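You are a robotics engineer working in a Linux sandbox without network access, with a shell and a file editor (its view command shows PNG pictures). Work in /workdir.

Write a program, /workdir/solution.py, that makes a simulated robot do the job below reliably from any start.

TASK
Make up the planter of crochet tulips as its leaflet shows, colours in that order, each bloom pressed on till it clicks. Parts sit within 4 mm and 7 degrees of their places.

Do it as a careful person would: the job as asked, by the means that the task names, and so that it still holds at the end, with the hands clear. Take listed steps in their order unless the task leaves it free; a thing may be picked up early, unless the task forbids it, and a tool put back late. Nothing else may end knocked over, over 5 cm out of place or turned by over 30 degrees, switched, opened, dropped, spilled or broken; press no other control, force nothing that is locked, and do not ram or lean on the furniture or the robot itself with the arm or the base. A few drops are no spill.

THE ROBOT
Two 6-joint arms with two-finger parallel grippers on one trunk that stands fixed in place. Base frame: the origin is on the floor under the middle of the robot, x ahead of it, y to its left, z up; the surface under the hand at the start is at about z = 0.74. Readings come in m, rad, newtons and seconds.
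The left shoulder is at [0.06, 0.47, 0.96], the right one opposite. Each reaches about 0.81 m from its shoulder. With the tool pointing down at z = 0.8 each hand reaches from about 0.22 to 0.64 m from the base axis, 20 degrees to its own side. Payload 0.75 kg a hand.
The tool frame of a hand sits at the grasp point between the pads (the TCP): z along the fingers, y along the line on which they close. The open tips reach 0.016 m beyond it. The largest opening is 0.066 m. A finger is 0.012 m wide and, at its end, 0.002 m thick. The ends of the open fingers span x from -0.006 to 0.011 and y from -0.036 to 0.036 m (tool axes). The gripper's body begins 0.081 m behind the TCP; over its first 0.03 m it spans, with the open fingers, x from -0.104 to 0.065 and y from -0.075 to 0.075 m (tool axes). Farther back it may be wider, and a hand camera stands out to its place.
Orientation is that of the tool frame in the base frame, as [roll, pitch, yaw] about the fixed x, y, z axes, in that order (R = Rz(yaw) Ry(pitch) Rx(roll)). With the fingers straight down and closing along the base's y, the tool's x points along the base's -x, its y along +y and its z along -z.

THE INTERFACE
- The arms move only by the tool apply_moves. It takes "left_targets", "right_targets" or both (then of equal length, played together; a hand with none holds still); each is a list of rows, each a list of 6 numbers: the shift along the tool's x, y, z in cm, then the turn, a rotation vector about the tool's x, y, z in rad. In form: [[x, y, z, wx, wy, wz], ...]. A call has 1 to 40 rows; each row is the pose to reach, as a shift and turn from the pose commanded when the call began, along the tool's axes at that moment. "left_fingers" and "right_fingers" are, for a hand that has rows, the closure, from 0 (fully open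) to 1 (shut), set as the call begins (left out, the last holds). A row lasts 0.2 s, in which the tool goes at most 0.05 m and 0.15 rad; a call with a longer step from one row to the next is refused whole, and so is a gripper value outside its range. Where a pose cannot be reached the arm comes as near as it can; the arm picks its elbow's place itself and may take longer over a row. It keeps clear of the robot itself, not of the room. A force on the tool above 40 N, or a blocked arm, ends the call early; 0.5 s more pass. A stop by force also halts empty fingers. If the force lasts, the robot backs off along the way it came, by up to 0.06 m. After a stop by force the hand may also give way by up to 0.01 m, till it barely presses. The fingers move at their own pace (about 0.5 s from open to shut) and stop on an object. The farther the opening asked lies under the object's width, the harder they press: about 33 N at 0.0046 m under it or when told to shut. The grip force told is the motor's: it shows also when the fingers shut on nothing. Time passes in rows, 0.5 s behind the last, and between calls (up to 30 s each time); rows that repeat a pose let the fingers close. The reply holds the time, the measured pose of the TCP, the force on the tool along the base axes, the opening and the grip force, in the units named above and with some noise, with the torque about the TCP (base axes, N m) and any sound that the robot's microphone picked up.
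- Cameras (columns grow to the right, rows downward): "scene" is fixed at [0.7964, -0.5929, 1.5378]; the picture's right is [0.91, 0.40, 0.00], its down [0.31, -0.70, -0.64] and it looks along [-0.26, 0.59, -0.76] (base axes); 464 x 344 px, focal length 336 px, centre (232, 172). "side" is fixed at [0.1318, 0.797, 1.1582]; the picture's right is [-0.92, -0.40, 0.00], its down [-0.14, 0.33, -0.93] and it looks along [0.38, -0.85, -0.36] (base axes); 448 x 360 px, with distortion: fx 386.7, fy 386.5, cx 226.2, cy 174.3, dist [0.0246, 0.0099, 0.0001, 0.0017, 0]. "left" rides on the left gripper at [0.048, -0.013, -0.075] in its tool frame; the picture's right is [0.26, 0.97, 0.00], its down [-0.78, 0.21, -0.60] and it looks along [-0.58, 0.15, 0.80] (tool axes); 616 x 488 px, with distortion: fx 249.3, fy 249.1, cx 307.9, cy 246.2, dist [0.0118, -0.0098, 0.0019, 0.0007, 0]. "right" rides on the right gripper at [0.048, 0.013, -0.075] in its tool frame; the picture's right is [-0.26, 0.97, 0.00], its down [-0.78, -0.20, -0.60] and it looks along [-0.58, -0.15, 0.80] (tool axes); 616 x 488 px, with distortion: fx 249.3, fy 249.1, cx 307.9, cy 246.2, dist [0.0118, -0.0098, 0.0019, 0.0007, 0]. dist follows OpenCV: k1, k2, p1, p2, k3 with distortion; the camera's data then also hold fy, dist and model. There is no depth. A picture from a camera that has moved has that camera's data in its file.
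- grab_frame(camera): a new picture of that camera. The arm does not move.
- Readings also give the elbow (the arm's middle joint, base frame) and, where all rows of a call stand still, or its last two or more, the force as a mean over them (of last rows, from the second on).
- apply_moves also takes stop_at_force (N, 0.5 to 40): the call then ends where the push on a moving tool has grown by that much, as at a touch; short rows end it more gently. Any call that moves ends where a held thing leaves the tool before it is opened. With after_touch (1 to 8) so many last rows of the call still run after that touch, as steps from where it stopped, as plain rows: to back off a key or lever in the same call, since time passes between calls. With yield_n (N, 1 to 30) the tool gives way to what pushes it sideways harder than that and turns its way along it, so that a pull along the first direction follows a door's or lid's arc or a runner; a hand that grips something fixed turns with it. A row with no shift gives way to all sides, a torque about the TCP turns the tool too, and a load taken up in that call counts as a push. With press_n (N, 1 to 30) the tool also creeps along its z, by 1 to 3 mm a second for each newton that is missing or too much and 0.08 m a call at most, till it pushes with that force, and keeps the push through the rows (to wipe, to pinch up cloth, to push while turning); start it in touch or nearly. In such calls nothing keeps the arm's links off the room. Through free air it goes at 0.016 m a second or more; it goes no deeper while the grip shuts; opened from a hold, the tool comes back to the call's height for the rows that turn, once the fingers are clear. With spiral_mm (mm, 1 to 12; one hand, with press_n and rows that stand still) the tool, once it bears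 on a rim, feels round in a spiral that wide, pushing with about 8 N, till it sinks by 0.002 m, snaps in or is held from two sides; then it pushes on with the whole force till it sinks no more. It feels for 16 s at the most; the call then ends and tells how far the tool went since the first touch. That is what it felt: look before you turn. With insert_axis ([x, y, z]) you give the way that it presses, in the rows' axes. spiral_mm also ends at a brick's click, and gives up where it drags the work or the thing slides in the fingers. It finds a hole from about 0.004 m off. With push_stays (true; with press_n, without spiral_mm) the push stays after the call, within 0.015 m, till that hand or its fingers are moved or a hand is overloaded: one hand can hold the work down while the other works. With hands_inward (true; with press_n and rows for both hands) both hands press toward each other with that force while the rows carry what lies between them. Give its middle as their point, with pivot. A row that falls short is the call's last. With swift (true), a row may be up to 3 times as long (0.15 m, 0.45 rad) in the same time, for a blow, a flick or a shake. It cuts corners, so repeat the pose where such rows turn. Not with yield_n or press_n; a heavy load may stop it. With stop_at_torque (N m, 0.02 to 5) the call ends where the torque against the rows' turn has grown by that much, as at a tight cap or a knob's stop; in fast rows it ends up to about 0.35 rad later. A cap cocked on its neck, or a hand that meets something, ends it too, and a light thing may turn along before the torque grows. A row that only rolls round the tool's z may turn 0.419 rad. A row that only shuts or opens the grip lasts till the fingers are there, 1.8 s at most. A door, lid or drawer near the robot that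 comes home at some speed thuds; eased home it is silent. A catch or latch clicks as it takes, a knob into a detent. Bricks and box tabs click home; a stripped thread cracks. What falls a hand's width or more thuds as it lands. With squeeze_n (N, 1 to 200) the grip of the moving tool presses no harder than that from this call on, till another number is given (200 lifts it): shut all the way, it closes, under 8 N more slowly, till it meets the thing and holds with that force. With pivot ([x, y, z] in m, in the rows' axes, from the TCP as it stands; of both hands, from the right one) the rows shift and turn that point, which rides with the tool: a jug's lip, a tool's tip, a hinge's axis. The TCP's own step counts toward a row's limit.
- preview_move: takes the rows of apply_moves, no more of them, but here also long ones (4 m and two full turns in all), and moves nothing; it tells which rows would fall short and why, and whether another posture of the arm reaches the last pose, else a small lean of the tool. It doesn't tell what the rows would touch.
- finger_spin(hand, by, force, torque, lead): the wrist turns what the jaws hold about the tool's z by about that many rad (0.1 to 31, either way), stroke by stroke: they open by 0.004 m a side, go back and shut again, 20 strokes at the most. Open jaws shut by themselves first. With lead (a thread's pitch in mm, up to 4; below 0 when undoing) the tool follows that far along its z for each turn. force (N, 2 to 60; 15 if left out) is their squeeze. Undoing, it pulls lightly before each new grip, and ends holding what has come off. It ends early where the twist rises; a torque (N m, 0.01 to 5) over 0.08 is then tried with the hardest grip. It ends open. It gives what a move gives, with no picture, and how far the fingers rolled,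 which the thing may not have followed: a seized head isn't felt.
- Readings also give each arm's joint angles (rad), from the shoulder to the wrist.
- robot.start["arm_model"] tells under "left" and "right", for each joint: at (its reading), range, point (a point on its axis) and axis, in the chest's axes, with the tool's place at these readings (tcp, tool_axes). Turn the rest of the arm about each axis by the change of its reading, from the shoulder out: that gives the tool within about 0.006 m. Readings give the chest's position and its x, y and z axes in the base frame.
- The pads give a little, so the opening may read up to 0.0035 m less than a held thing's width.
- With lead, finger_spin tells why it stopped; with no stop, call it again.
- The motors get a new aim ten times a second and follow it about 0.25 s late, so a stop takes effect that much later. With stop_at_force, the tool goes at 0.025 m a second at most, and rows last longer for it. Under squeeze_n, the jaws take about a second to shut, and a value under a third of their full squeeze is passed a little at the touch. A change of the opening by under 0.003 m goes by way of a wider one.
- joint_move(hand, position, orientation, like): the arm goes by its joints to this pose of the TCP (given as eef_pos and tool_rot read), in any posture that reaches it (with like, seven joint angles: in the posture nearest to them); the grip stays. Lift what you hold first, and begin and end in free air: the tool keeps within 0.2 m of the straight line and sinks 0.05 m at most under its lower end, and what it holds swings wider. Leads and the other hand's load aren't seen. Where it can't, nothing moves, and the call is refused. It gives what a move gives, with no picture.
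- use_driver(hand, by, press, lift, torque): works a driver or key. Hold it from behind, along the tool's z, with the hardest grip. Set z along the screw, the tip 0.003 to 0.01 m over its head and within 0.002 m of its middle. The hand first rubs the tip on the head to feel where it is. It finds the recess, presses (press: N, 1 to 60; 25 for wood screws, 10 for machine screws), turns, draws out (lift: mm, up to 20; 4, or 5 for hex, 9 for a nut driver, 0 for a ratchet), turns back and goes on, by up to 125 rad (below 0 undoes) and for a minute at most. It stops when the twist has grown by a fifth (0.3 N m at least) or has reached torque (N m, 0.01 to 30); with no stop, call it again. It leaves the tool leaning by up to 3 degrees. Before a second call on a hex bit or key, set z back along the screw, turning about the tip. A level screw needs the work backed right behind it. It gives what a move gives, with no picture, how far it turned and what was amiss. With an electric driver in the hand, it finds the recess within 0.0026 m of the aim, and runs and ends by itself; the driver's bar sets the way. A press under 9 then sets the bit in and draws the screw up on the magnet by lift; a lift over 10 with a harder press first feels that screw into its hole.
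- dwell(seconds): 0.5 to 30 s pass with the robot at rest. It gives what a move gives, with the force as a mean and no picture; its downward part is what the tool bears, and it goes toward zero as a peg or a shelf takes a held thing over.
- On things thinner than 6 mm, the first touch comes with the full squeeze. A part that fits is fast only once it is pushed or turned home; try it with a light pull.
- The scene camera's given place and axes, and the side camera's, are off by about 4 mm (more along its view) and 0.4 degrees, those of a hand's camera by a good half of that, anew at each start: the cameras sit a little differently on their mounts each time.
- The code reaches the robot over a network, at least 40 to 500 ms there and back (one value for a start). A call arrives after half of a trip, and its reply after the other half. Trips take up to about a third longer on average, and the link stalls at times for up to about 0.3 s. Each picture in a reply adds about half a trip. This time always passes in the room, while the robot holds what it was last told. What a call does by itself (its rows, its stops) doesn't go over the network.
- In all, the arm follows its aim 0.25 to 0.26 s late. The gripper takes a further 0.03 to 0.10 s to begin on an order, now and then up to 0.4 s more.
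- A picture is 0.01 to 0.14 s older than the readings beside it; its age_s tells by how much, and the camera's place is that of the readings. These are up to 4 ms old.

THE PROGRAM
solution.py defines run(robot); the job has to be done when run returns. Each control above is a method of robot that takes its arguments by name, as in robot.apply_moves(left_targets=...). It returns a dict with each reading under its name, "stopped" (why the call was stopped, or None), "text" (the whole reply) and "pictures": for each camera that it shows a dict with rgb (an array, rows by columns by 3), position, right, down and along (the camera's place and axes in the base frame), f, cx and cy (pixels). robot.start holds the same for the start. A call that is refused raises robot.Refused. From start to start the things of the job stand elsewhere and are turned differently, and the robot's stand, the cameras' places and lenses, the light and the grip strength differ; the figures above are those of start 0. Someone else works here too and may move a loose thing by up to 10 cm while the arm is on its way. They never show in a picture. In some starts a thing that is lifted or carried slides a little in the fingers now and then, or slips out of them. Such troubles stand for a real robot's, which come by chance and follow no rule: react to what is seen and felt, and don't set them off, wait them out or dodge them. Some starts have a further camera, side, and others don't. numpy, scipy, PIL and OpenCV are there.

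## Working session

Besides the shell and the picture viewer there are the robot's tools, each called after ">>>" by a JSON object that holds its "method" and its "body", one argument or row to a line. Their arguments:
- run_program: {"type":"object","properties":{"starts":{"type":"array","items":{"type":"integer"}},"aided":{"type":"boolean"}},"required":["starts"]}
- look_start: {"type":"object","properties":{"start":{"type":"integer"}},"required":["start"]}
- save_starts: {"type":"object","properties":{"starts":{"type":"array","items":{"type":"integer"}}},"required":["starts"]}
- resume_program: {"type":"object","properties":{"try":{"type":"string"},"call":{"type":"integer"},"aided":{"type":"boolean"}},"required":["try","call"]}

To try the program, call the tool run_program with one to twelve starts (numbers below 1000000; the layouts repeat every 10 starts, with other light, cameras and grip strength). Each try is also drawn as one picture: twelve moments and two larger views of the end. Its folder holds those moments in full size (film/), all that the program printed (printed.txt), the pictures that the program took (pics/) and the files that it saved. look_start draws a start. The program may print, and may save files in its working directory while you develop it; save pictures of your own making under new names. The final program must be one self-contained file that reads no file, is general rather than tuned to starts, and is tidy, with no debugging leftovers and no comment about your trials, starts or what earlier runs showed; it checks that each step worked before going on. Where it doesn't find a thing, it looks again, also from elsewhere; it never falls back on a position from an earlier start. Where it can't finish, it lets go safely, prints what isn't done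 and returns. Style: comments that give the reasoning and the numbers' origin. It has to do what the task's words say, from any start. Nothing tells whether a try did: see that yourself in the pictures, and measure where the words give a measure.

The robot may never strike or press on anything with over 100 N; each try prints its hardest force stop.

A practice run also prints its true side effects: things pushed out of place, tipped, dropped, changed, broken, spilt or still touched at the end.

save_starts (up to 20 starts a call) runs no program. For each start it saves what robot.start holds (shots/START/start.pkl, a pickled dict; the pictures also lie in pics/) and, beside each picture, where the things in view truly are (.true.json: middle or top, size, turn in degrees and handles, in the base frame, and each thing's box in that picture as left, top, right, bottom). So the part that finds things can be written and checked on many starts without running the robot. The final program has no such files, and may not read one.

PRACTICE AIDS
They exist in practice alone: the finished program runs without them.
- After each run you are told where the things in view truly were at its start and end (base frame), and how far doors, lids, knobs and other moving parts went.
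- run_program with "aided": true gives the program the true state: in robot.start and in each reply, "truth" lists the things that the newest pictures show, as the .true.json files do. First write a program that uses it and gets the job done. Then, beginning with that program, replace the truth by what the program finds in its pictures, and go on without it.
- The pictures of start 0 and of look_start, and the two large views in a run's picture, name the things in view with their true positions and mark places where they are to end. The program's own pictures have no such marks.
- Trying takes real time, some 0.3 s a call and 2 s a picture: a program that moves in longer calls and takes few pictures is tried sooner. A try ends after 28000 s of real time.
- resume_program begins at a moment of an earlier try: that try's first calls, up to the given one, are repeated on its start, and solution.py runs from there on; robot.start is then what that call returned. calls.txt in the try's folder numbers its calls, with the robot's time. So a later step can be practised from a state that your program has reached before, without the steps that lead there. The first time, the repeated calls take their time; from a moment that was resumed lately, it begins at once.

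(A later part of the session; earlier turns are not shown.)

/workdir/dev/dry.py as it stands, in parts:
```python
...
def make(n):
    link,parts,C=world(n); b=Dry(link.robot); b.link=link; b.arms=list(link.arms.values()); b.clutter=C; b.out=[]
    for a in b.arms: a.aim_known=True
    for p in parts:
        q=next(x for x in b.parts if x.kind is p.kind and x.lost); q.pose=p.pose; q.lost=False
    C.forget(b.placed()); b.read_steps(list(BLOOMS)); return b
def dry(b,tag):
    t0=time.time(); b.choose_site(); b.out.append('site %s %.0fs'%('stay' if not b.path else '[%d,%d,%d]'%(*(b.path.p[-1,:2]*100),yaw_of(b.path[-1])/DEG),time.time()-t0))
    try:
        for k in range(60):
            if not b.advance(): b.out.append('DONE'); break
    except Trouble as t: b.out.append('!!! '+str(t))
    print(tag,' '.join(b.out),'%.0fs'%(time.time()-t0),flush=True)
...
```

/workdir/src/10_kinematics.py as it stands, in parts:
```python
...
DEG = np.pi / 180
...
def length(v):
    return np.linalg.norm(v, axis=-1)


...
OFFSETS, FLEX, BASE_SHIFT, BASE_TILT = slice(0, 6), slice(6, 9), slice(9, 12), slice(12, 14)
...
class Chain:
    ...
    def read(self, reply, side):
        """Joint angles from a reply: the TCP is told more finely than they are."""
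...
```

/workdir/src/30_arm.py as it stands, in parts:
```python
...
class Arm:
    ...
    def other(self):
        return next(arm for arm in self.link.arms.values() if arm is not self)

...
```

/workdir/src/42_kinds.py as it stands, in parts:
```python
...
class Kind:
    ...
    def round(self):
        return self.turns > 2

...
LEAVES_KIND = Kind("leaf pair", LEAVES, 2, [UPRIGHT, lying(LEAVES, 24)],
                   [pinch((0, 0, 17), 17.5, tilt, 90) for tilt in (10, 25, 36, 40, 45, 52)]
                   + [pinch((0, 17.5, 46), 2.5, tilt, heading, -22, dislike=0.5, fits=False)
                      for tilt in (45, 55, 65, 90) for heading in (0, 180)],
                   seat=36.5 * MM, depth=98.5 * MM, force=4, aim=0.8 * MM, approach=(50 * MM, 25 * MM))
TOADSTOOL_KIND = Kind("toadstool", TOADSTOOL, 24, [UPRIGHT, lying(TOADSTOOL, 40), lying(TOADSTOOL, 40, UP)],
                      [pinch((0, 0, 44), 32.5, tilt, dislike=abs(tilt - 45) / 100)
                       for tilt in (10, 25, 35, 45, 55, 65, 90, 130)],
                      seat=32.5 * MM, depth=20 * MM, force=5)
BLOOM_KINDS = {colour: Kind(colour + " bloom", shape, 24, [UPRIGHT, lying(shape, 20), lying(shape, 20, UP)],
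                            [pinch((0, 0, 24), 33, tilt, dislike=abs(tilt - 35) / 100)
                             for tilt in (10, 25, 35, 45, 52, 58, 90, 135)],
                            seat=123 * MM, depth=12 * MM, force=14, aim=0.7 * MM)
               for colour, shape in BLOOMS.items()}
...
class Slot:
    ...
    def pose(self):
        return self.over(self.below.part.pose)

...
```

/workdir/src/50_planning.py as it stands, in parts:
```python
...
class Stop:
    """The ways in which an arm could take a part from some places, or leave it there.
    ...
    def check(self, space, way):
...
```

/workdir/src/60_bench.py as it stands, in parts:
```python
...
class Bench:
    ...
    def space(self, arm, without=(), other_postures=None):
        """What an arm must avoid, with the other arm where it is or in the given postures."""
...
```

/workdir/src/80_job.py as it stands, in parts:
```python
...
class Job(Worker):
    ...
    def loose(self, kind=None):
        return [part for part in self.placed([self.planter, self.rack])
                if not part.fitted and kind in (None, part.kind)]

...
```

```bash
cd /workdir && cat src/15_colours.py src/17_shapes.py src/40_fitting.py src/45_finding.py
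```

```text
# ----------------------------------------------------------------------------
# Colours
# ----------------------------------------------------------------------------

# Each material's range of hue (degrees), saturation and brightness, in a picture
# that is balanced so that the dark grey fingers read FINGER_GREY. The last that
# fits wins.
FINGER_GREY = 0.17
MATERIALS = {
    "other": ((-180, 180), (0, 1), (0, 9)),
    "white": ((-180, 180), (0, 0.2), (0.36, 9)),
    "dark": ((-180, 180), (0, 1), (0, 0.36)),
    "table": ((-180, -120), (0.1, 0.45), (0.3, 9)),
    "purple": ((-115, -60), (0.33, 1), (0.1, 9)),
    "pink": ((-55, -10), (0.24, 0.7), (0.25, 9)),
    "soil": ((10, 34), (0.33, 1), (0.07, 0.62)),
    "clay": ((4, 20), (0.3, 1), (0.25, 9)),
    "wood": ((27, 52), (0.22, 0.7), (0.42, 9)),
    "red": ((-12, 7), (0.56, 1), (0.15, 9)),
    "yellow": ((38, 66), (0.62, 1), (0.2, 9)),
    "green": ((68, 160), (0.28, 1), (0.09, 9)),
}
COLOUR = {name: k for k, name in enumerate([*MATERIALS, "hidden"])}


def label_colours(rgb, grey, hands):
    """The index of each pixel's material.

    grey is how this camera shows its fingers; hands masks where a hand may be.
    """
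    balanced = cv2.GaussianBlur(rgb.astype(np.float32), (0, 0), 0.6) * np.float32(FINGER_GREY / grey)
    hsv = cv2.cvtColor(balanced, cv2.COLOR_RGB2HSV)
    hsv[..., 0] = wrap(hsv[..., 0], 360)
    labels = np.zeros(rgb.shape[:2], np.uint8)
    for k, ranges in enumerate(MATERIALS.values()):
        low, high = np.array(ranges, float).T
        labels[cv2.inRange(hsv, low, high) > 0] = k
    # Where red is burnt out, white paper takes on the table's hue.
    burnt = cv2.dilate(cv2.blur(rgb[..., 0], (3, 3)), np.ones((7, 7))) > 244
    labels[burnt & (labels == COLOUR["table"])] = COLOUR["white"]
    labels[hands & (hsv[..., 2] < 0.55) & (labels <= COLOUR["table"])] = COLOUR["hidden"]
    return labels


# ----------------------------------------------------------------------------
# Shapes of the parts and of the hand. Their sizes are in mm, taken from close-ups.
# ----------------------------------------------------------------------------

class Solid:
    """A body made of convex pieces, each given as (its materials, its corners in mm)."""

    def __init__(self, pieces, spacing=2.5 * MM):
        self.spacing = spacing
        self.hulls = [ConvexHull(np.array(corners, float) * MM) for _, corners in pieces]
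        self.corners = np.vstack([hull.points[hull.vertices] for hull in self.hulls])
        self.accepts = np.array([[name in names.split() for name in COLOUR] for names, _ in pieces])
        faces = [np.unique(hull.equations.round(6), axis=0) for hull in self.hulls]
        self.first = np.r_[0, np.cumsum([len(face) for face in faces])[:-1]]
        self.normals, self.offsets = np.vstack(faces)[:, :3], np.vstack(faces)[:, 3]
        self.flat = np.array([np.ptp(hull.points[:, 2]) < 0.5 * MM for hull in self.hulls])

    def gaps(self, points):
        """Distance of points from each piece: below 0 inside, a little short off corners."""
        return np.maximum.reduceat(points @ self.normals.T + self.offsets, self.first, axis=-1)

    def gap(self, points):
        return self.gaps(points).min(-1)

    def entries(self, eye, rays, swell=0.0):
        """How far along each ray from eye each piece is met (inf if it is missed)."""
        closing = -(rays @ self.normals.T)
        way = (eye @ self.normals.T + self.offsets - swell) / np.where(np.abs(closing) < 1e-9, 1e-9, closing)
        enter = np.maximum.reduceat(np.where(closing > -1e-9, way, -np.inf), self.first, axis=-1)
        leave = np.minimum.reduceat(np.where(closing > -1e-9, np.inf, way), self.first, axis=-1)
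        return np.where((enter < leave) & (leave > 0), enter, np.inf)

    @cached_property
    def creases(self):
        """Points along all edges: place, edge (one share of it), both faces' normals, piece."""
        found = []
        for piece, hull in enumerate(self.hulls):
            for i, neighbours in enumerate(hull.neighbors):
                for j in neighbours[neighbours > i]:
                    normals = hull.equations[[i, j], :3]
                    if length(normals[0] - normals[1]) > 1e-4:
                        a, b = hull.points[np.intersect1d(hull.simplices[i], hull.simplices[j])]
                        count = int(np.ceil(length(b - a) / self.spacing))
                        found += [(a + (b - a) * (k + 0.5) / count, (b - a) / count, normals, piece)
                                  for k in range(count)]
        return [np.array(column) for column in zip(*found)]

    def outline(self, eye):
        """The silhouette seen from eye: points, outward directions, lengths and pieces."""
        points, edges, normals, piece = self.creases
        facing = apply(normals, eye - points) > 0
        rim = (facing[:, 0] != facing[:, 1]) & self.accepts.any(1)[piece]
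        points, edges, normals, piece = points[rim], edges[rim], normals[rim], piece[rim]
        across = np.cross(edges, unit(points - eye))
        outward = unit(across) * np.sign((across * normals.sum(1)).sum(1))[:, None]
        rays = points + 0.7 * MM * outward - eye
        met = self.entries(eye, unit(rays))[:, ~self.flat].min(1, initial=np.inf)
        # A flat piece is a mark on the others: only what lies before it spoils its rim.
        free = np.where(self.flat[piece], met > length(rays) - 3 * MM, np.isinf(met))
        return points[free], outward[free], length(across[free]), piece[free]

    @cached_property
    def skin(self):
        """Points all over the surface, about 4 mm apart."""
        random = np.random.default_rng(0)
        points = [self.corners]
        for hull in self.hulls:
            for triangle in hull.points[hull.simplices]:
                longest = length(triangle - np.roll(triangle, 1, axis=0)).max()
                area = length(np.cross(*(triangle[1:] - triangle[0]))) / 2
                points.append(random.dirichlet([1] * 3, int(area / MM ** 2 / 2 + longest / MM)) @ triangle)
        points = np.vstack(points)
        points = points[self.gap(points) > -0.3 * MM]
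        return points[np.unique(np.floor(points / (4 * MM)), axis=0, return_index=True)[1]]


def lathe(*profile, at=(0, 0), sides=20):
    """Corners of a turned piece, from (radius, height) pairs."""
    angles = 2 * np.pi * np.arange(sides) / sides
    grown = 1 + (np.pi / sides) ** 2 / 6  # the polygon is as wide as the circle on average
    return [(at[0] + grown * r * np.cos(a), at[1] + grown * r * np.sin(a), z) for r, z in profile for a in angles]


def block(x, y, z):
    return list(itertools.product(x, y, z))


def slab(long, wide, z, bevel=0.0):
    """A block about the z axis, with its upright edges bevelled."""
    a, b = long / 2, wide / 2
    return block((-a, a), (bevel - b, b - bevel), z) + block((bevel - a, a - bevel), (-b, b), z)


def blades():
    """A leaf pair's two blades; each station is (outward, height, width)."""
    stations = [(9.4, 20, 12.5), (13.5, 36, 18.4), (21.6, 56, 16), (33.3, 71, 6)]
    return [[(x * w / 2, side * (y + thick), z) for y, z, w in pair for x in (-1, 1) for thick in (-1, 1)]
            for side in (-1, 1) for pair in zip(stations, stations[1:])]


HOLES = np.array([(125 - 50 * k, 8 * (-1) ** (k + 1), 52.5) for k in range(6)]) * MM

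PLANTER = Solid([("clay", slab(301, 69, (0,), 6) + slab(309, 77, (4, 43.5), 6.5) + slab(304, 72, (46,), 6))], 7 * MM)
EYELET_RINGS = [("wood", lathe((7.6, 52.3), (7.6, 52.5), at=hole / MM, sides=16)) for hole in HOLES]
EYELETS = Solid(EYELET_RINGS)  # all that shows well of the pad once it is in the planter
PAD = Solid([("soil dark", slab(287, 55, (0, 52.3)) + slab(290, 58, (4, 50)))] + EYELET_RINGS, 7 * MM)
RACK = Solid([("wood other soil dark white", slab(260, 50, (0, 30), 2))], 7 * MM)
STEM = Solid([("wood", lathe((1.75, 0), (3.25, 7), (3.25, 22), sides=12)),
              ("green", lathe((3.3, 22), (3.3, 121.5), sides=12)),
              ("", lathe((1.8, 121.5), (1.8, 135), sides=8))])
LEAVES = Solid([("green", corners)
                for corners in [lathe((12, 0), (12, 4.5)), lathe((9.2, 4.5), (9.2, 25))] + blades()])
TOADSTOOL = Solid([("wood", lathe((1.75, 0), (3.25, 7), (3.25, 20), sides=12)),
                   ("white", lathe((9.7, 20), (8.2, 39))),
                   ("red", lathe((15.3, 39), (16.8, 43), (15.1, 50), (8.6, 56), (2.7, 59)))])
BLOOMS = {colour: Solid([("green", lathe((10, 0), (12.5, 4))),
                         (colour, lathe((12.6, 4), (16.3, 12), (17.1, 22), (15.9, 33), (13.8, 40)))])
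          for colour in ("red", "yellow", "purple", "white", "pink")}

# The hand in the tool frame. FINGER is the one on the +y side with the jaws shut.
FINGER = Solid([("", block((-1, 10), (0, 2), (16, 8)) + block((-26, 27), (3, 29), (-45, -81)))])
HAND_BODY = Solid([("", block((42, 66), (-35, 35), (-100, -69))),  # the camera
                   ("", block((-38, 42), (-75, 75), (-100, -75))),  # the fingers' rail
                   ("", block((-104, -38), (-30, 30), (-135, -85))),  # the bracket on top
                   ("", block((-38, 38), (-40, 40), (-235, -100)))])  # motor and wrist


def hand_entry(tool, opening, eye, rays, swell=0.0, body=True):
    """How far along each ray from eye a hand is met (inf if it is missed)."""
    eye, rays = tool.local(eye), rays @ tool.R
    met = [FINGER.entries(eye * mirror - [0, opening / 2, 0], rays * mirror, swell)
           for mirror in np.array([[1, 1, 1], [1, -1, 1]])]
    return np.concatenate(met + [HAND_BODY.entries(eye, rays, swell)] * body, axis=-1).min(-1)


# ----------------------------------------------------------------------------
# Measuring parts: their outlines are fitted to the colour edges in the pictures
# ----------------------------------------------------------------------------

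@dataclass
class Guess:
    """Where a shape is thought to be, and by how much that may be off.

    spread holds the likely shifts along and turns about the axes of frame
    (by default the base's axes at the shape's origin). The shape is sunk in
    something up to the height floor, and the parts in rivals have its colour.
    """
    shape: Solid
    pose: Pose
    spread: np.ndarray
    frame: Pose = None
    floor: float = 0.0
    rivals: list = ()
    agreement: float = 0.0  # after a fit: the share of its outline that the pictures confirm
    shown: float = 0.0  # and how long the confirmed outline is, in all views together
    covariance: np.ndarray = None

    def __post_init__(self):
        self.frame = self.frame or Pose(self.pose.p, np.eye(3))

    def doubt(self, point):
        """After a fit: the standard error of a point of the shape, in the worst level direction."""
        lever = self.frame.local(self.pose.place(point))
        J = (self.frame.R @ np.c_[np.eye(3), -cross_matrix(lever)])[:2]
        return np.sqrt(np.linalg.eigvalsh(J @ self.covariance @ J.T)[-1])


def spread(shift_mm, turn_degrees):
    return np.r_[np.broadcast_to(shift_mm, 3) * MM, np.broadcast_to(turn_degrees, 3) * DEG]


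@dataclass
class Trace:
    """The part of an outline that no hand hides, and how far out its edge is seen (or nan)."""
    points: np.ndarray
    outward: np.ndarray
    span: np.ndarray
    piece: np.ndarray
    pixel: np.ndarray
    offset: np.ndarray


def trace(guess, view, reach, fine):
    """Look across the outline, up to reach each way, for where the piece's colour ends."""
    points, outward, span, piece = guess.shape.outline(guess.pose.local(view.pose.p))
    points, outward = guess.pose.place(points), outward @ guess.pose.R.T
    usable = points[:, 2] > guess.floor
    for rival in guess.rivals:
        rays = unit(points - view.pose.p) @ rival.pose.R
        usable &= np.isinf(rival.kind.shape.entries(rival.pose.local(view.pose.p), rays, 2 * MM).min(1))
    points, outward, span, piece = points[usable], outward[usable], span[usable], piece[usable]
    pixel, at = view.pixel_size(points), view.project(points)
    across = (view.project(points + 0.1 * MM * outward) - at) / (0.1 * MM)
    pace = np.maximum(reach / 10, 0.45 * pixel)
    ticks = np.arange(-14.5, 15)
    labels = view.labels_at(at[:, None] + (pace[:, None] * ticks)[..., None] * across[:, None])
    own, hidden = guess.shape.accepts[piece[:, None], labels], labels == COLOUR["hidden"]

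    def windows(flags):
        return np.lib.stride_tricks.sliding_window_view(flags, 5, axis=1).mean(-1)

    places = ticks[5:-4] - 0.5
    drop = windows(own)[:, :-5] - windows(own)[:, 5:] - 2 * windows(hidden)[:, 5:]
    best = (drop - 0.02 * np.abs(places)).argmax(1)
    found = drop[np.arange(len(best)), best] > 0.5
    offset = np.where(found, places[best] * pace, np.nan)
    if fine and found.any():
        offset[found] = sharpen(view, at[found], across[found], offset[found])
    plain = found | ~hidden[:, 10:20].any(1)
    return Trace(points[plain], outward[plain], span[plain], piece[plain], pixel[plain], offset[plain])


def sharpen(view, at, across, offset):
    """Place edges to a fraction of a pixel: add up how much of the inner colour lies across each."""
    ticks = np.linspace(-2.75, 2.75, 12)
    pixel = 1 / length(across)
    for _ in range(3):
        places = offset[:, None] + pixel[:, None] * ticks
        colours = view.colours_at(at[:, None] + places[..., None] * across[:, None])
        outer = colours[:, -2:].mean(1)
        contrast = colours[:, :2].mean(1) - outer
        share = apply(colours[:, 2:-2] - outer[:, None], contrast) / (length(contrast)[:, None] ** 2 + 1)
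        offset = offset + pixel * np.clip((np.clip(share, -0.2, 1.2) - 0.5).sum(1) / 2, -1, 1)
    return np.where(length(contrast) > 12, offset, np.nan)


def fit(guesses, views, reach=8 * MM):
    """Move the guesses till their outlines lie on the edges in all views.

    Each view may turn by the 2 mrad that calibration leaves open. Shapes that are
    fitted together share that error, so it drops out of the way between them.
    """
    count = 6 * len(guesses)
    scale = np.r_[np.concatenate([guess.spread for guess in guesses]), [2e-3] * 3 * len(views)]
    starts, x = [guess.frame.inverse() @ guess.pose for guess in guesses], np.zeros(len(scale))
    reaches = list(reach * 0.7 ** np.arange(max(np.log(reach / (2 * MM)) / np.log(1 / 0.7), 1))) + [0] * 3
    for reach in reaches:
        normal, slope = np.diag(scale ** -2), -x / scale ** 2
        for k, guess in enumerate(guesses):
            seen = guess.shown = 0.0
            for j, view in enumerate(views):
                edge = trace(guess, view, max(reach, 2 * MM), fine=not reach)
                seen += edge.span.sum()
                found = np.isfinite(edge.offset)
                points, outward, span = edge.points[found], edge.outward[found], edge.span[found]
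                facing = outward @ guess.frame.R
                J = np.c_[facing, np.cross(guess.frame.local(points) - x[6 * k:6 * k + 3], facing),
                          np.cross(points - view.pose.p, outward)]
                index = np.r_[6 * k:6 * k + 6, count + 3 * j:count + 3 * j + 3]
                miss = edge.offset[found] - J[:, 6:] @ x[index[6:]]
                # An edge is good to half a pixel, and stitches make it 0.4 mm rough.
                noise = np.hypot(0.5 * edge.pixel[found], 0.4 * MM)
                weight = span / (4 * MM) / noise ** 2 / (1 + (miss / (1.5 * noise + reach / 2)) ** 2) ** 2
                normal[np.ix_(index, index)] += J.T * weight @ J
                slope[index] += J.T * weight @ miss
                guess.shown += span[np.abs(miss) < 2 * noise].sum()
            guess.agreement = guess.shown / (seen + 10 * MM)
        covariance = np.linalg.inv(normal)
        x += covariance @ slope
        for k, guess in enumerate(guesses):
            own = slice(6 * k, 6 * k + 6)
            guess.pose = guess.frame @ Pose(x[own][:3], turn(x[own][3:])) @ starts[k]
            guess.covariance = covariance[own, own]


# ----------------------------------------------------------------------------
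# Finding parts anywhere on the table
# ----------------------------------------------------------------------------

class Slices:
    """What some views say about level slices of the space above the table.

    A point is inside a part if most views show the part's colour there. A view
    that shows the table there tells strongly that it is empty, while any other
    colour may just be something in front.
    """
    CELL = 3 * MM

    def __init__(self, views, low=(0.17, -0.55), high=(0.82, 0.68)):
        self.views, self.counts = views, {}
        self.cells = np.stack(np.meshgrid(*map(np.arange, low, high, [self.CELL] * 2), indexing="ij"), -1)

    def support(self, height, accepts):
        if height not in self.counts:
            points = np.insert(self.cells, 2, TABLE_Z + height, axis=-1)
            labels = np.array([view.labels_at(view.project(points)) for view in self.views], np.uint8)
            self.counts[height] = np.stack([(labels == k).sum(0, np.uint8) for k in COLOUR.values()], -1)
        against = np.array([{"table": 2.0, "hidden": 0.0}.get(name, 0.5) for name in COLOUR]) * ~accepts
        votes = self.counts[height] @ accepts.astype(np.float32)
        return (votes / (votes + self.counts[height] @ against + 0.5)).astype(np.float32)

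    def candidates(self, shape, rest, yaws, count):
        """The likeliest poses of a shape that lies as in rest, turned by one of the yaws."""
        heights = rest.place(shape.skin)[:, 2]
        heights = np.unique(np.maximum(np.round(np.percentile(heights, [25, 50, 75]) / (4 * MM)), 1)) * 4 * MM
        radius = int(length(rest.place(shape.corners)[:, :2]).max() / self.CELL) + 5
        patch = np.stack(np.meshgrid(*[np.arange(-radius, radius + 1) * self.CELL] * 2, indexing="ij"), -1)
        scores = np.zeros((len(yaws),) + self.cells.shape[:2], np.float32)
        for height in heights:
            gaps = shape.gaps(rest.local(np.insert(patch, 2, height, axis=-1)))
            core, ring = gaps.min(-1) < 0.5 * MM, np.abs(gaps.min(-1) - 9 * MM) < 3 * MM
            support = self.support(height, shape.accepts[gaps.argmin(-1)[core]].any(0))
            stencil = (core / max(core.sum(), 1) - ring / ring.sum()).astype(np.float32) / len(heights)
            for score, yaw in zip(scores, yaws):
                turning = cv2.getRotationMatrix2D((radius, radius), yaw / DEG, 1)
                score += cv2.filter2D(support, -1, cv2.warpAffine(stencil, turning, stencil.shape))
        best = scores.max(0)
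        peaks = np.argwhere((best == ndimage.maximum_filter(best, 7)) & (best > 0.12))
        peaks = peaks[np.argsort(-best[tuple(peaks.T)])][:count]
        return [standing(*self.cells[i, j], yaws[scores[:, i, j].argmax()]) @ rest for i, j in peaks]

    def find(self, kind, count, rests, taken=()):
        """Up to count fitted guesses of a kind, the best first, apart from the parts in taken."""
        guesses = []
        for rest in rests:
            upright = abs(rest.R[2, 2]) > 0.99
            period = 2 * np.pi / (kind.turns if upright else 1)
            yaws = [0] if upright and kind.round else np.arange(0, period, 7 * MM / length(kind.shape.corners[:, :2]).max())
            for pose in self.candidates(kind.shape, rest, yaws, count + len(taken) + 2):
                lean = 4 if kind is STEM_KIND or not upright else 0.5  # stems stand loose in their rack
                guesses.append(Guess(kind.shape, pose, spread((8, 8, 5), (lean, lean, 10))))
                fit(guesses[-1:], self.views)
        found, others = [], [(part.kind.shape, part.pose) for part in taken]
        for guess in sorted(guesses, key=lambda guess: -guess.agreement):
            skin = guess.pose.place(kind.shape.skin)
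            shared = max([np.mean(shape.gap(pose.local(skin)) < 3 * MM) for shape, pose in others], default=0)
            if guess.agreement > 0.35 and shared < 0.3 and len(found) < count:
                found.append(guess)
                others.append((kind.shape, guess.pose))
        return found


def read_leaflet(views):
    """The blooms' colours from left to right, or None if the leaflet is not seen well.

    Its panel "from above" shows the planter as a dark bar with a disc over each hole.
    """
    names = list(BLOOMS)
    corners = np.float32([(1, 1), (1, -1), (-1, -1), (-1, 1)]) * PLANTER.corners.max(0)[:2].astype(np.float32)
    dots = np.array(list(itertools.product((-5, 0, 5), repeat=2))) * MM
    votes = np.zeros((6, len(names)))
    for view in views:
        ink = ~np.isin(view.labels, [COLOUR[name] for name in ("white", "table", "hidden")])
        ink = cv2.morphologyEx(ink.astype(np.uint8), cv2.MORPH_CLOSE, np.ones((3, 3)))
        for contour in cv2.findContours(ink, cv2.RETR_LIST, cv2.CHAIN_APPROX_NONE)[0]:
            hull = cv2.convexHull(contour)
            quad = cv2.approxPolyDP(hull, 0.025 * cv2.arcLength(hull, True), True)[:, 0].astype(np.float32)
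            if len(quad) != 4 or cv2.contourArea(contour) < max(300, 0.8 * cv2.contourArea(hull)):
                continue
            # Begin with the short side that is farther to the left, and go round clockwise.
            sides, middles = length(np.roll(quad, -1, axis=0) - quad), view.rays((np.roll(quad, -1, axis=0) + quad) / 2)
            quad = np.roll(quad, -max(np.argsort(sides)[:2], key=lambda k: np.arctan2(*middles[k, 1::-1])), axis=0)
            discs = cv2.perspectiveTransform(HOLES[:, None, :2] + dots, cv2.getPerspectiveTransform(corners, quad))
            shares = (view.labels_at(discs)[..., None] == [COLOUR[name] for name in names]).mean(1)
            if shares[5, names.index("red")] > 0.3 and (shares[:5].max(0) > 0.3).sum() >= 4:
                votes += shares
    slots, colours = linear_sum_assignment(votes[:5], maximize=True)
    return [names[k] for k in colours] if (votes[slots, colours] > 0.6).sum() >= 4 else None


def level_gaps(things, points, most=0.1):
    """How far each point is from the nearest of things, seen from above."""
    cells = np.unique(np.round(things[:, :2] / (3 * MM)), axis=0) * 3 * MM
    return cKDTree(cells).query(points[..., :2], distance_upper_bound=most)[0].clip(max=most)


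class Clutter:
    """Everything else on the table: a block of space, from which each view carves what it sees through."""
    CELL = 10 * MM

    def __init__(self):
        self.cells = np.moveaxis(np.mgrid[0.1:0.92:self.CELL, -0.78:0.8:self.CELL,
                                          TABLE_Z + self.CELL / 2:TABLE_Z + 0.15:self.CELL], 0, -1)
        self.seen_through = np.zeros(self.cells.shape[:3], int)

    @property
    def filled(self):
        """One view may err, two don't; and nothing floats."""
        return np.logical_and.accumulate(self.seen_through < 2, axis=2)

    def carve(self, view):
        filled = self.filled
        self.seen_through[filled] += view.shows_table(self.cells[filled])

    def forget(self, parts):
        """Parts that are known by their shapes are no clutter, nor are the strips of table that they hide."""
        gaps = level_gaps(np.vstack([part.skin for part in parts]), self.cells[:, :, 0])
        self.seen_through[gaps < 15 * MM] = 2
        patches, count = ndimage.label(self.filled[..., 0])
        self.seen_through[ndimage.maximum(gaps, patches, np.arange(count + 1))[patches] < 45 * MM] = 2

    @property
    def skin(self):
        return self.cells[self.filled & ~ndimage.binary_erosion(self.filled)]
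```

```bash
cd /workdir && sed -n 1,110p src/20_calibration.py; cat sv.py dev/lay.py; ls v data
```

```text
# ----------------------------------------------------------------------------
# Pictures, and the calibration of both arms from them
# ----------------------------------------------------------------------------

class View:
    """A hand camera's picture, with the postures in which it was taken."""

    def __init__(self, picture, arm, other):
        self.rgb = np.ascontiguousarray(picture["rgb"], np.uint8)
        self.arm, self.q, self.opening = arm, arm.q.copy(), arm.opening
        self.other = other, other.q.copy(), other.opening
        self.lens = np.array([[picture["f"], 0, picture["cx"]],
                              [0, picture.get("fy", picture["f"]), picture["cy"]], [0, 0, 1]])
        self.distortion = np.array(picture.get("dist", np.zeros(5)), float)
        self.focal = picture["f"]
        self.pose = arm.chain.camera(self.q)

    def project(self, points):
        """Pixels of points; those behind the camera land far outside the picture."""
        x, y, z = np.moveaxis(self.pose.local(points), -1, 0)
        z = np.maximum(z, 1e-3)
        x, y = x / z, y / z
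        r2 = np.minimum(x * x + y * y, 3.0)  # the lens model ends at the corners
        k1, k2, p1, p2, k3 = self.distortion
        radial = 1 + r2 * (k1 + r2 * (k2 + r2 * k3))
        near = r2 < 3.0
        u = x * radial + near * (2 * p1 * x * y + p2 * (r2 + 2 * x * x))
        v = y * radial + near * (2 * p2 * x * y + p1 * (r2 + 2 * y * y))
        return np.stack([u, v], -1) * np.diag(self.lens)[:2] + self.lens[:2, 2]

    def normalised(self, pixels):
        pixels = np.asarray(pixels, float).reshape(-1, 1, 2)
        if not len(pixels):
            return np.zeros((0, 2))
        return cv2.undistortPoints(pixels, self.lens, self.distortion)[:, 0]

    def rays(self, pixels):
        flat = self.normalised(pixels)
        return unit(np.c_[flat, np.ones(len(flat))]) @ self.pose.R.T

    def at_height(self, pixels, z):
        rays = self.rays(pixels)
        return self.pose.p + rays * (z - self.pose.p[2]) / np.minimum(rays[:, 2:], -1e-3)

    def inside(self, pixels, border=2):
        height, width = self.rgb.shape[:2]
        u, v = pixels[..., 0], pixels[..., 1]
        return (u >= border) & (v >= border) & (u <= width - 1 - border) & (v <= height - 1 - border)

    def pixel_size(self, point):
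        return length(point - self.pose.p) / self.focal

    @cached_property
    def hands(self):
        """Mask of the pixels that may show a hand."""
        height, width = self.rgb.shape[:2]
        rows, columns = np.mgrid[1.5:height:4, 1.5:width:4]
        rays = self.rays(np.stack([columns, rows], -1))
        own = self.pose @ self.arm.chain.mount().inverse()
        other, q, opening = self.other
        met = np.minimum(hand_entry(own, self.opening, self.pose.p, rays, 1 * MM, body=False),
                         hand_entry(other.chain.tool(q), opening, self.pose.p, rays, 2 * MM))
        coarse = np.isfinite(met).reshape(rows.shape).astype(np.float32)
        return cv2.resize(coarse, (width, height)) > 0.1

    @cached_property
    def labels(self):
        return label_colours(self.rgb, self.arm.grey, self.hands)

    def labels_at(self, pixels):
        height, width = self.labels.shape
        u, v = np.moveaxis(np.clip(pixels + 0.5, 0, (width - 1, height - 1)).astype(int), -1, 0)
        return np.where(self.inside(pixels), self.labels[v, u], COLOUR["hidden"])

    def shows_table(self, points):
        """Whether the table is seen through these points, with two pixels to spare."""
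        pixels = self.project(points)[:, None] + [(0, 0), (2, 0), (-2, 0), (0, 2), (0, -2)]
        return (self.labels_at(pixels) == COLOUR["table"]).all(1)

    def emptiness(self, points):
        """The share of the points in sight through which the table is seen."""
        in_sight = self.labels_at(self.project(points)) != COLOUR["hidden"]
        return self.shows_table(points).sum() / max(in_sight.sum(), len(points) / 3)

    def colours_at(self, pixels):
        """Colours at a table (rows by columns) of pixel positions."""
        return cv2.remap(self.rgb.astype(np.float32), pixels.astype(np.float32), None, cv2.INTER_LINEAR)

    @cached_property
    def keypoints(self):
        """Pixels and looks (RootSIFT) of the features of the room."""
        bright = cv2.GaussianBlur(self.rgb.max(2), (0, 0), 3)
        usable = (bright > 0.12 * np.percentile(bright, 90)) & ~self.arm.finger_pixels
        sift = cv2.SIFT_create(1200, contrastThreshold=0.02, enable_precise_upscale=True)
        found, looks = sift.detectAndCompute(cv2.cvtColor(self.rgb, cv2.COLOR_RGB2GRAY), usable.astype(np.uint8))
        if len(found) < 2:
            return np.zeros((0, 2)), np.zeros((0, 128), np.float32)
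        return np.array([k.pt for k in found]), np.sqrt(looks / looks.sum(1, keepdims=True))


def meet(origins, directions):
    """The point nearest to several rays, and how firmly they fix it (0 if parallel)."""
    across = np.eye(3) - directions[:, :, None] * directions[:, None, :]
    normal = across.sum(0)
    point = np.linalg.solve(normal + 1e-9 * np.eye(3), apply(across, origins).sum(0))
    return point, np.linalg.eigvalsh(normal)[0]


#!/usr/bin/env python3
# sv.py RUN cols px idx...   (idx: N = whole picture, Nf = crop on last fit, Nl = labels, N.k f = k-th fit)
exec(open('/workdir/lib.py').read())
link,V,st=load(sys.argv[1].strip('-')); cols,px=int(sys.argv[2]),int(sys.argv[3]); ims=[]; labs=[]; toks=[]
for a in sys.argv[4:]:
    suf=a.lstrip('0123456789:.-'); core=a[:len(a)-len(suf)]
    toks+=[(str(i),suf) for i in range(len(V))[slice(*[int(x) if x else None for x in core.split(':')])]] if ':' in core else [(core,suf)]
for core,suf in toks:
    i,k=(core.split('.')+['-1'])[:2]; v=V[int(i)]
    if suf and v.fits and 'w' not in suf:
        G=guesses(v.fits[int(k)],'b' in suf); half=None
        if 'z' in suf: im=crop(v,G,px,c=G[0].pose.p,half=.035,lab='l' in suf)
        else: im=crop(v,G,px,lab='l' in suf)
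    else:
        im=labim(v.labels)[::-1,::-1] if 'l' in suf else (255*(bgr(v)/255.)**.75).astype(np.uint8)
        im=cv2.resize(np.ascontiguousarray(im),(px,px*488//616),interpolation=cv2.INTER_AREA)
    ims.append(im); labs.append(f'{int(i)%len(V)}{v.arm.side[0]} c{v.call}')
mont(ims,cols,labels=labs)
exec(open('/workdir/lib.py').read())
ims=[]
for n in range(10):
    T={}
    for i in (n,n+10):
        for t in truth(i): T[(t['name'],round(t['centre'][0],2),round(t['centre'][1],2))]=t
    im=np.full((430,560,3),255,np.uint8); px=lambda p:(int(280-(p[1]-0.08)*520),int(430-(p[0]-0.03)*520))
    for sy in (.47,-.47):
        for r,c in ((.595,(200,200,200)),(.77,(220,220,255))): cv2.circle(im,px((.06,sy)),int(r*520),c,1)
    for x in np.arange(.2,.81,.1): cv2.putText(im,'%.1f'%x,(0,px((x,0))[1]),0,.35,(0,0,0))
    for y in np.arange(-.4,.61,.2): cv2.putText(im,'%.1f'%y,(px((0,y))[0]-8,425),0,.35,(0,0,0))
    for t in T.values():
        B=standing(*t['centre'][:2],t['yaw']*DEG); s=np.array(t['size'])/2
        col={'clay planter':(0,80,200),'soil pad':(20,40,80),'tulip stem':(0,0,0),'leaf pair':(0,160,0),'tulip bloom':(200,0,200),'crochet toadstool':(0,0,255)}[t['name']]
        cv2.polylines(im,[np.array([px(B.place([a*s[0],b*s[1],0])) for a,b in((1,1),(1,-1),(-1,-1),(-1,1))])],True,col,2)
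        if t['name'] in('clay planter','soil pad'): print(n,t['name'],t['centre'][:2],t['yaw'],end=' | ')
    print(); ims.append(im)
mont(ims,4,labels=list(range(10)))
data:
cal1.pkl
cal10.pkl
cal12.pkl
cal17.pkl
cal2.pkl
cal3.pkl
cal4.pkl
cal5.pkl
cal6.pkl
cal7.pkl
cal8.pkl
cal9.pkl
poses1.pkl
poses10.pkl
poses12.pkl
poses17.pkl
poses2.pkl
poses3.pkl
poses4.pkl
poses5.pkl
poses6.pkl
poses7.pkl
poses8.pkl
poses9.pkl
world1.pkl
world10.pkl
world12.pkl
world17.pkl
world2.pkl
world3.pkl
world4.pkl
world5.pkl
world6.pkl
world7.pkl
world8.pkl
world9.pkl

v:
a.png
a_left.png
a_right.png
m.png
m2.png
s0_left.png
s0_right.png
s0_scene.png
s0_side.png
scan00.png
scan01.png
scan02.png
```

```bash
cd /workdir && export OMP_NUM_THREADS=1 OPENBLAS_NUM_THREADS=1 && python3 dev/lay.py && cp v/m.png v/lay.png
```

```text
0 clay planter [0.561, -0.029] -94.0 | 0 soil pad [0.449, -0.032] -95.0 | 
1 clay planter [0.601, 0.064] 85.0 | 1 soil pad [0.485, 0.097] -96.0 | 
2 clay planter [0.444, 0.168] 176.0 | 2 soil pad [0.441, -0.073] 21.0 | 
3 clay planter [0.614, 0.125] -92.0 | 3 soil pad [0.444, 0.073] 88.0 | 
4 clay planter [0.573, 0.125] -84.0 | 4 soil pad [0.354, 0.069] -96.0 | 
5 clay planter [0.59, -0.024] 88.0 | 5 soil pad [0.339, -0.002] 9.0 | 
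6 clay planter [0.615, -0.139] -83.0 | 6 soil pad [0.486, -0.126] -97.0 | 
7 clay planter [0.566, -0.049] -90.0 | 7 soil pad [0.37, -0.101] 90.0 | 
8 clay planter [0.552, -0.06] 96.0 | 8 soil pad [0.445, 0.05] -90.0 | 
9 clay planter [0.565, 0.077] -91.0 | 9 soil pad [0.454, 0.103] -93.0 | 
```

View /workdir/v/lay.png

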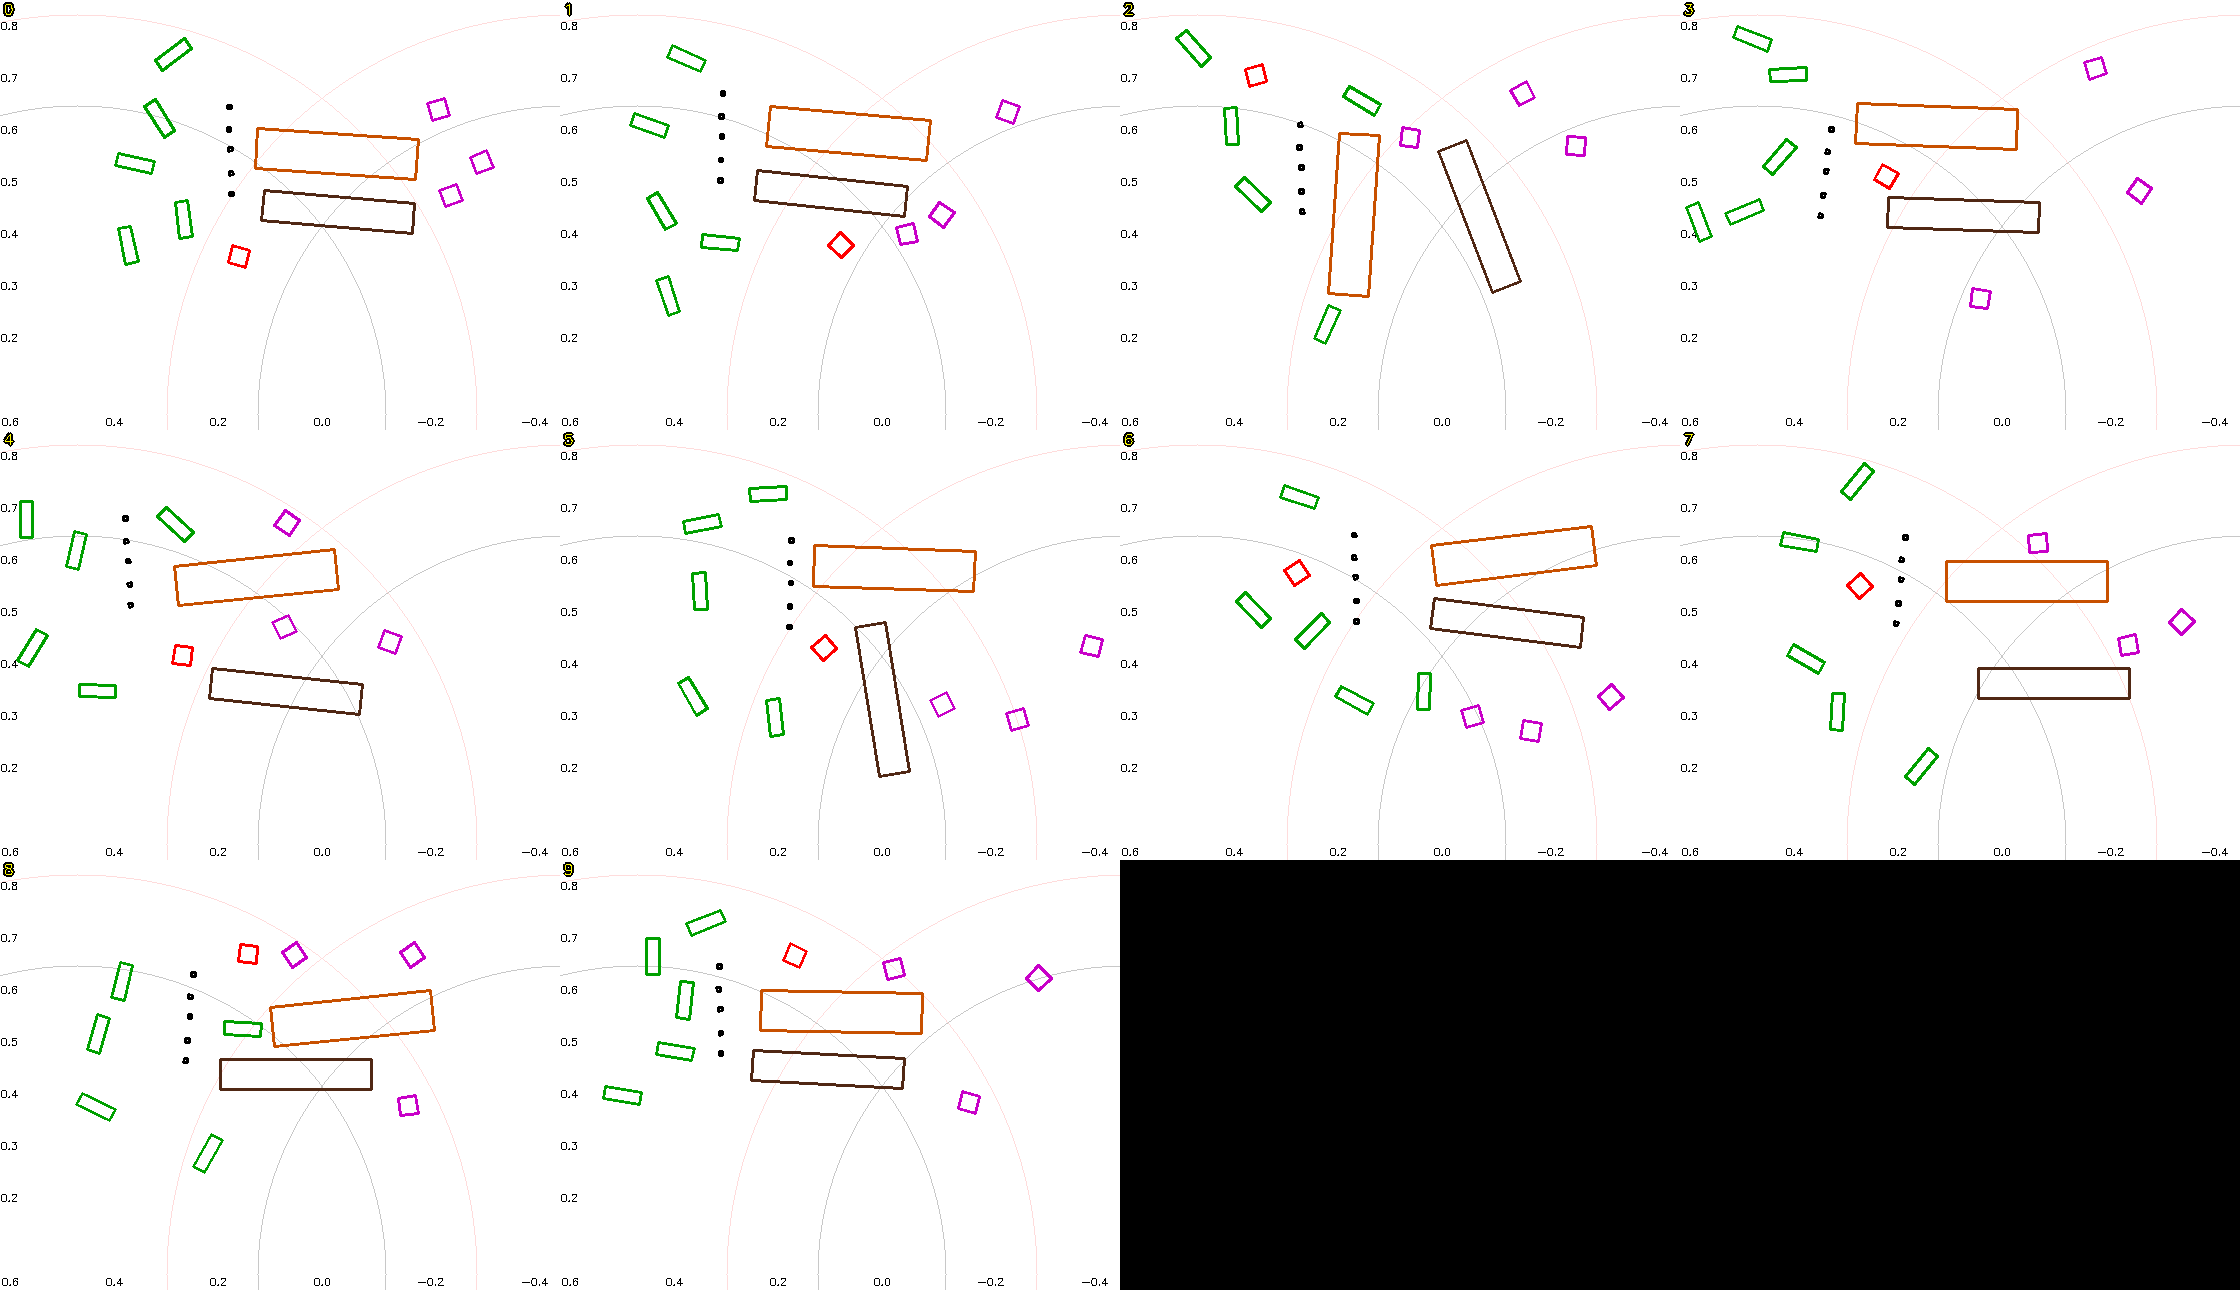

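```bash
cd /workdir && export OMP_NUM_THREADS=1 OPENBLAS_NUM_THREADS=1 && cat > dev/t.py <<'E'
exec(open('/workdir/dev/dry.py').read().split("if __name__")[0])
for n in (2,3,4,7,8,9):
    b=make(n)
    print('layout',n,'planter',(b.planter.pose.p[:2]*100).round(),[ (a.side,(a.chain.errors[OFFSETS]/DEG).round(1)) for a in b.arms])
    for p in b.loose():
        if p.kind in BLOOM_KINDS.values() or p.kind is TOADSTOOL_KIND or p.kind is LEAVES_KIND:
            d=[length((p.pose.p-a.chain.shoulder)[:2]) for a in b.arms]; a=b.arms[int(np.argmin(d))]
            if min(d)<.66: continue
            s=Stop(a,p.kind,p.pose[None],p.kind.holds)
            sp=b.space(a,[p],[a.other.parked]); n0=np.isfinite(s.cost).sum()
            for w in np.argwhere(np.isfinite(s.cost)): s.check(sp,tuple(w))
            print('  ',p.kind.name,(p.pose.p[:2]*100).round(),a.side,'d %.3f'%min(d),'ways',np.isfinite(s.strain).sum(),n0,np.isfinite(s.cost).sum(),'min %.1f'%s.cost.min())
E
python3 dev/t.py
```

```text
layout 2 planter [45. 17.] [('left', array([ 0.1, -0.3,  0.8,  2.2, -0.5, -1.6])), ('right', array([-0.5,  0.8, -0.2,  3.4, -2.7,  1.9]))]
   red bloom [59.  7.] left d 0.668 ways 16 16 4 min 2.3
   yellow bloom [ 68. -15.] right d 0.701 ways 4 4 4 min 1.6
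   pink bloom [ 74. -21.] right d 0.731 ways 0 0 0 min inf
   leaf pair [66. 16.] left d 0.678 ways 6 6 0 min inf
   leaf pair [76. 49.] left d 0.702 ways 2 2 2 min 0.9
layout 3 planter [61. 13.] [('left', array([-1.4,  0.6, -0.7,  4.1,  1.5, -0.3])), ('right', array([-1.3, -0.1, -0.3,  3.7,  2.6,  3.6]))]
   yellow bloom [ 72. -18.] right d 0.720 ways 0 0 0 min inf
   leaf pair [78. 48.] left d 0.719 ways 1 1 0 min inf
layout 4 planter [57. 12.] [('left', array([ 0. , -0.1,  0.2, -0. ,  0.6,  0. ])), ('right', array([ 0. , -0.1,  0.4, -0.6,  0.2, -2.9]))]
   red bloom [68.  7.] left d 0.736 ways 0 0 0 min inf
layout 7 planter [56. -5.] [('left', array([ 0.7, -0.4,  0.4, -1.5,  1.8, -0.7])), ('right', array([-0.7,  0.5,  0.3,  2.4,  0.6, -5.2]))]
   purple bloom [63. -7.] right d 0.700 ways 7 7 0 min inf
   leaf pair [75. 28.] left d 0.718 ways 0 0 0 min inf
layout 8 planter [56. -6.] [('left', array([ 0.4,  0. ,  0.1, -0.8, -0.7, -2.4])), ('right', array([ 0.1, -0.1, -0.3,  0.1, -0.5,  0.6]))]
   red bloom [ 68. -17.] right d 0.684 ways 9 9 2 min 2.6
   purple bloom [68.  5.] left d 0.743 ways 0 0 0 min inf
   toadstool [68. 14.] left d 0.699 ways 8 8 3 min 1.3
layout 9 planter [56.  8.] [('left', array([ 0.7,  0.1, -0. , -1.1,  0.4,  0.7])), ('right', array([ 0.5,  0.4,  0.2, -1.1, -1. , -1.6]))]
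   purple bloom [65. -2.] right d 0.738 ways 0 0 0 min inf
   toadstool [67. 17.] left d 0.682 ways 17 17 9 min 0.9
   leaf pair [73. 34.] left d 0.687 ways 3 3 0 min inf
```

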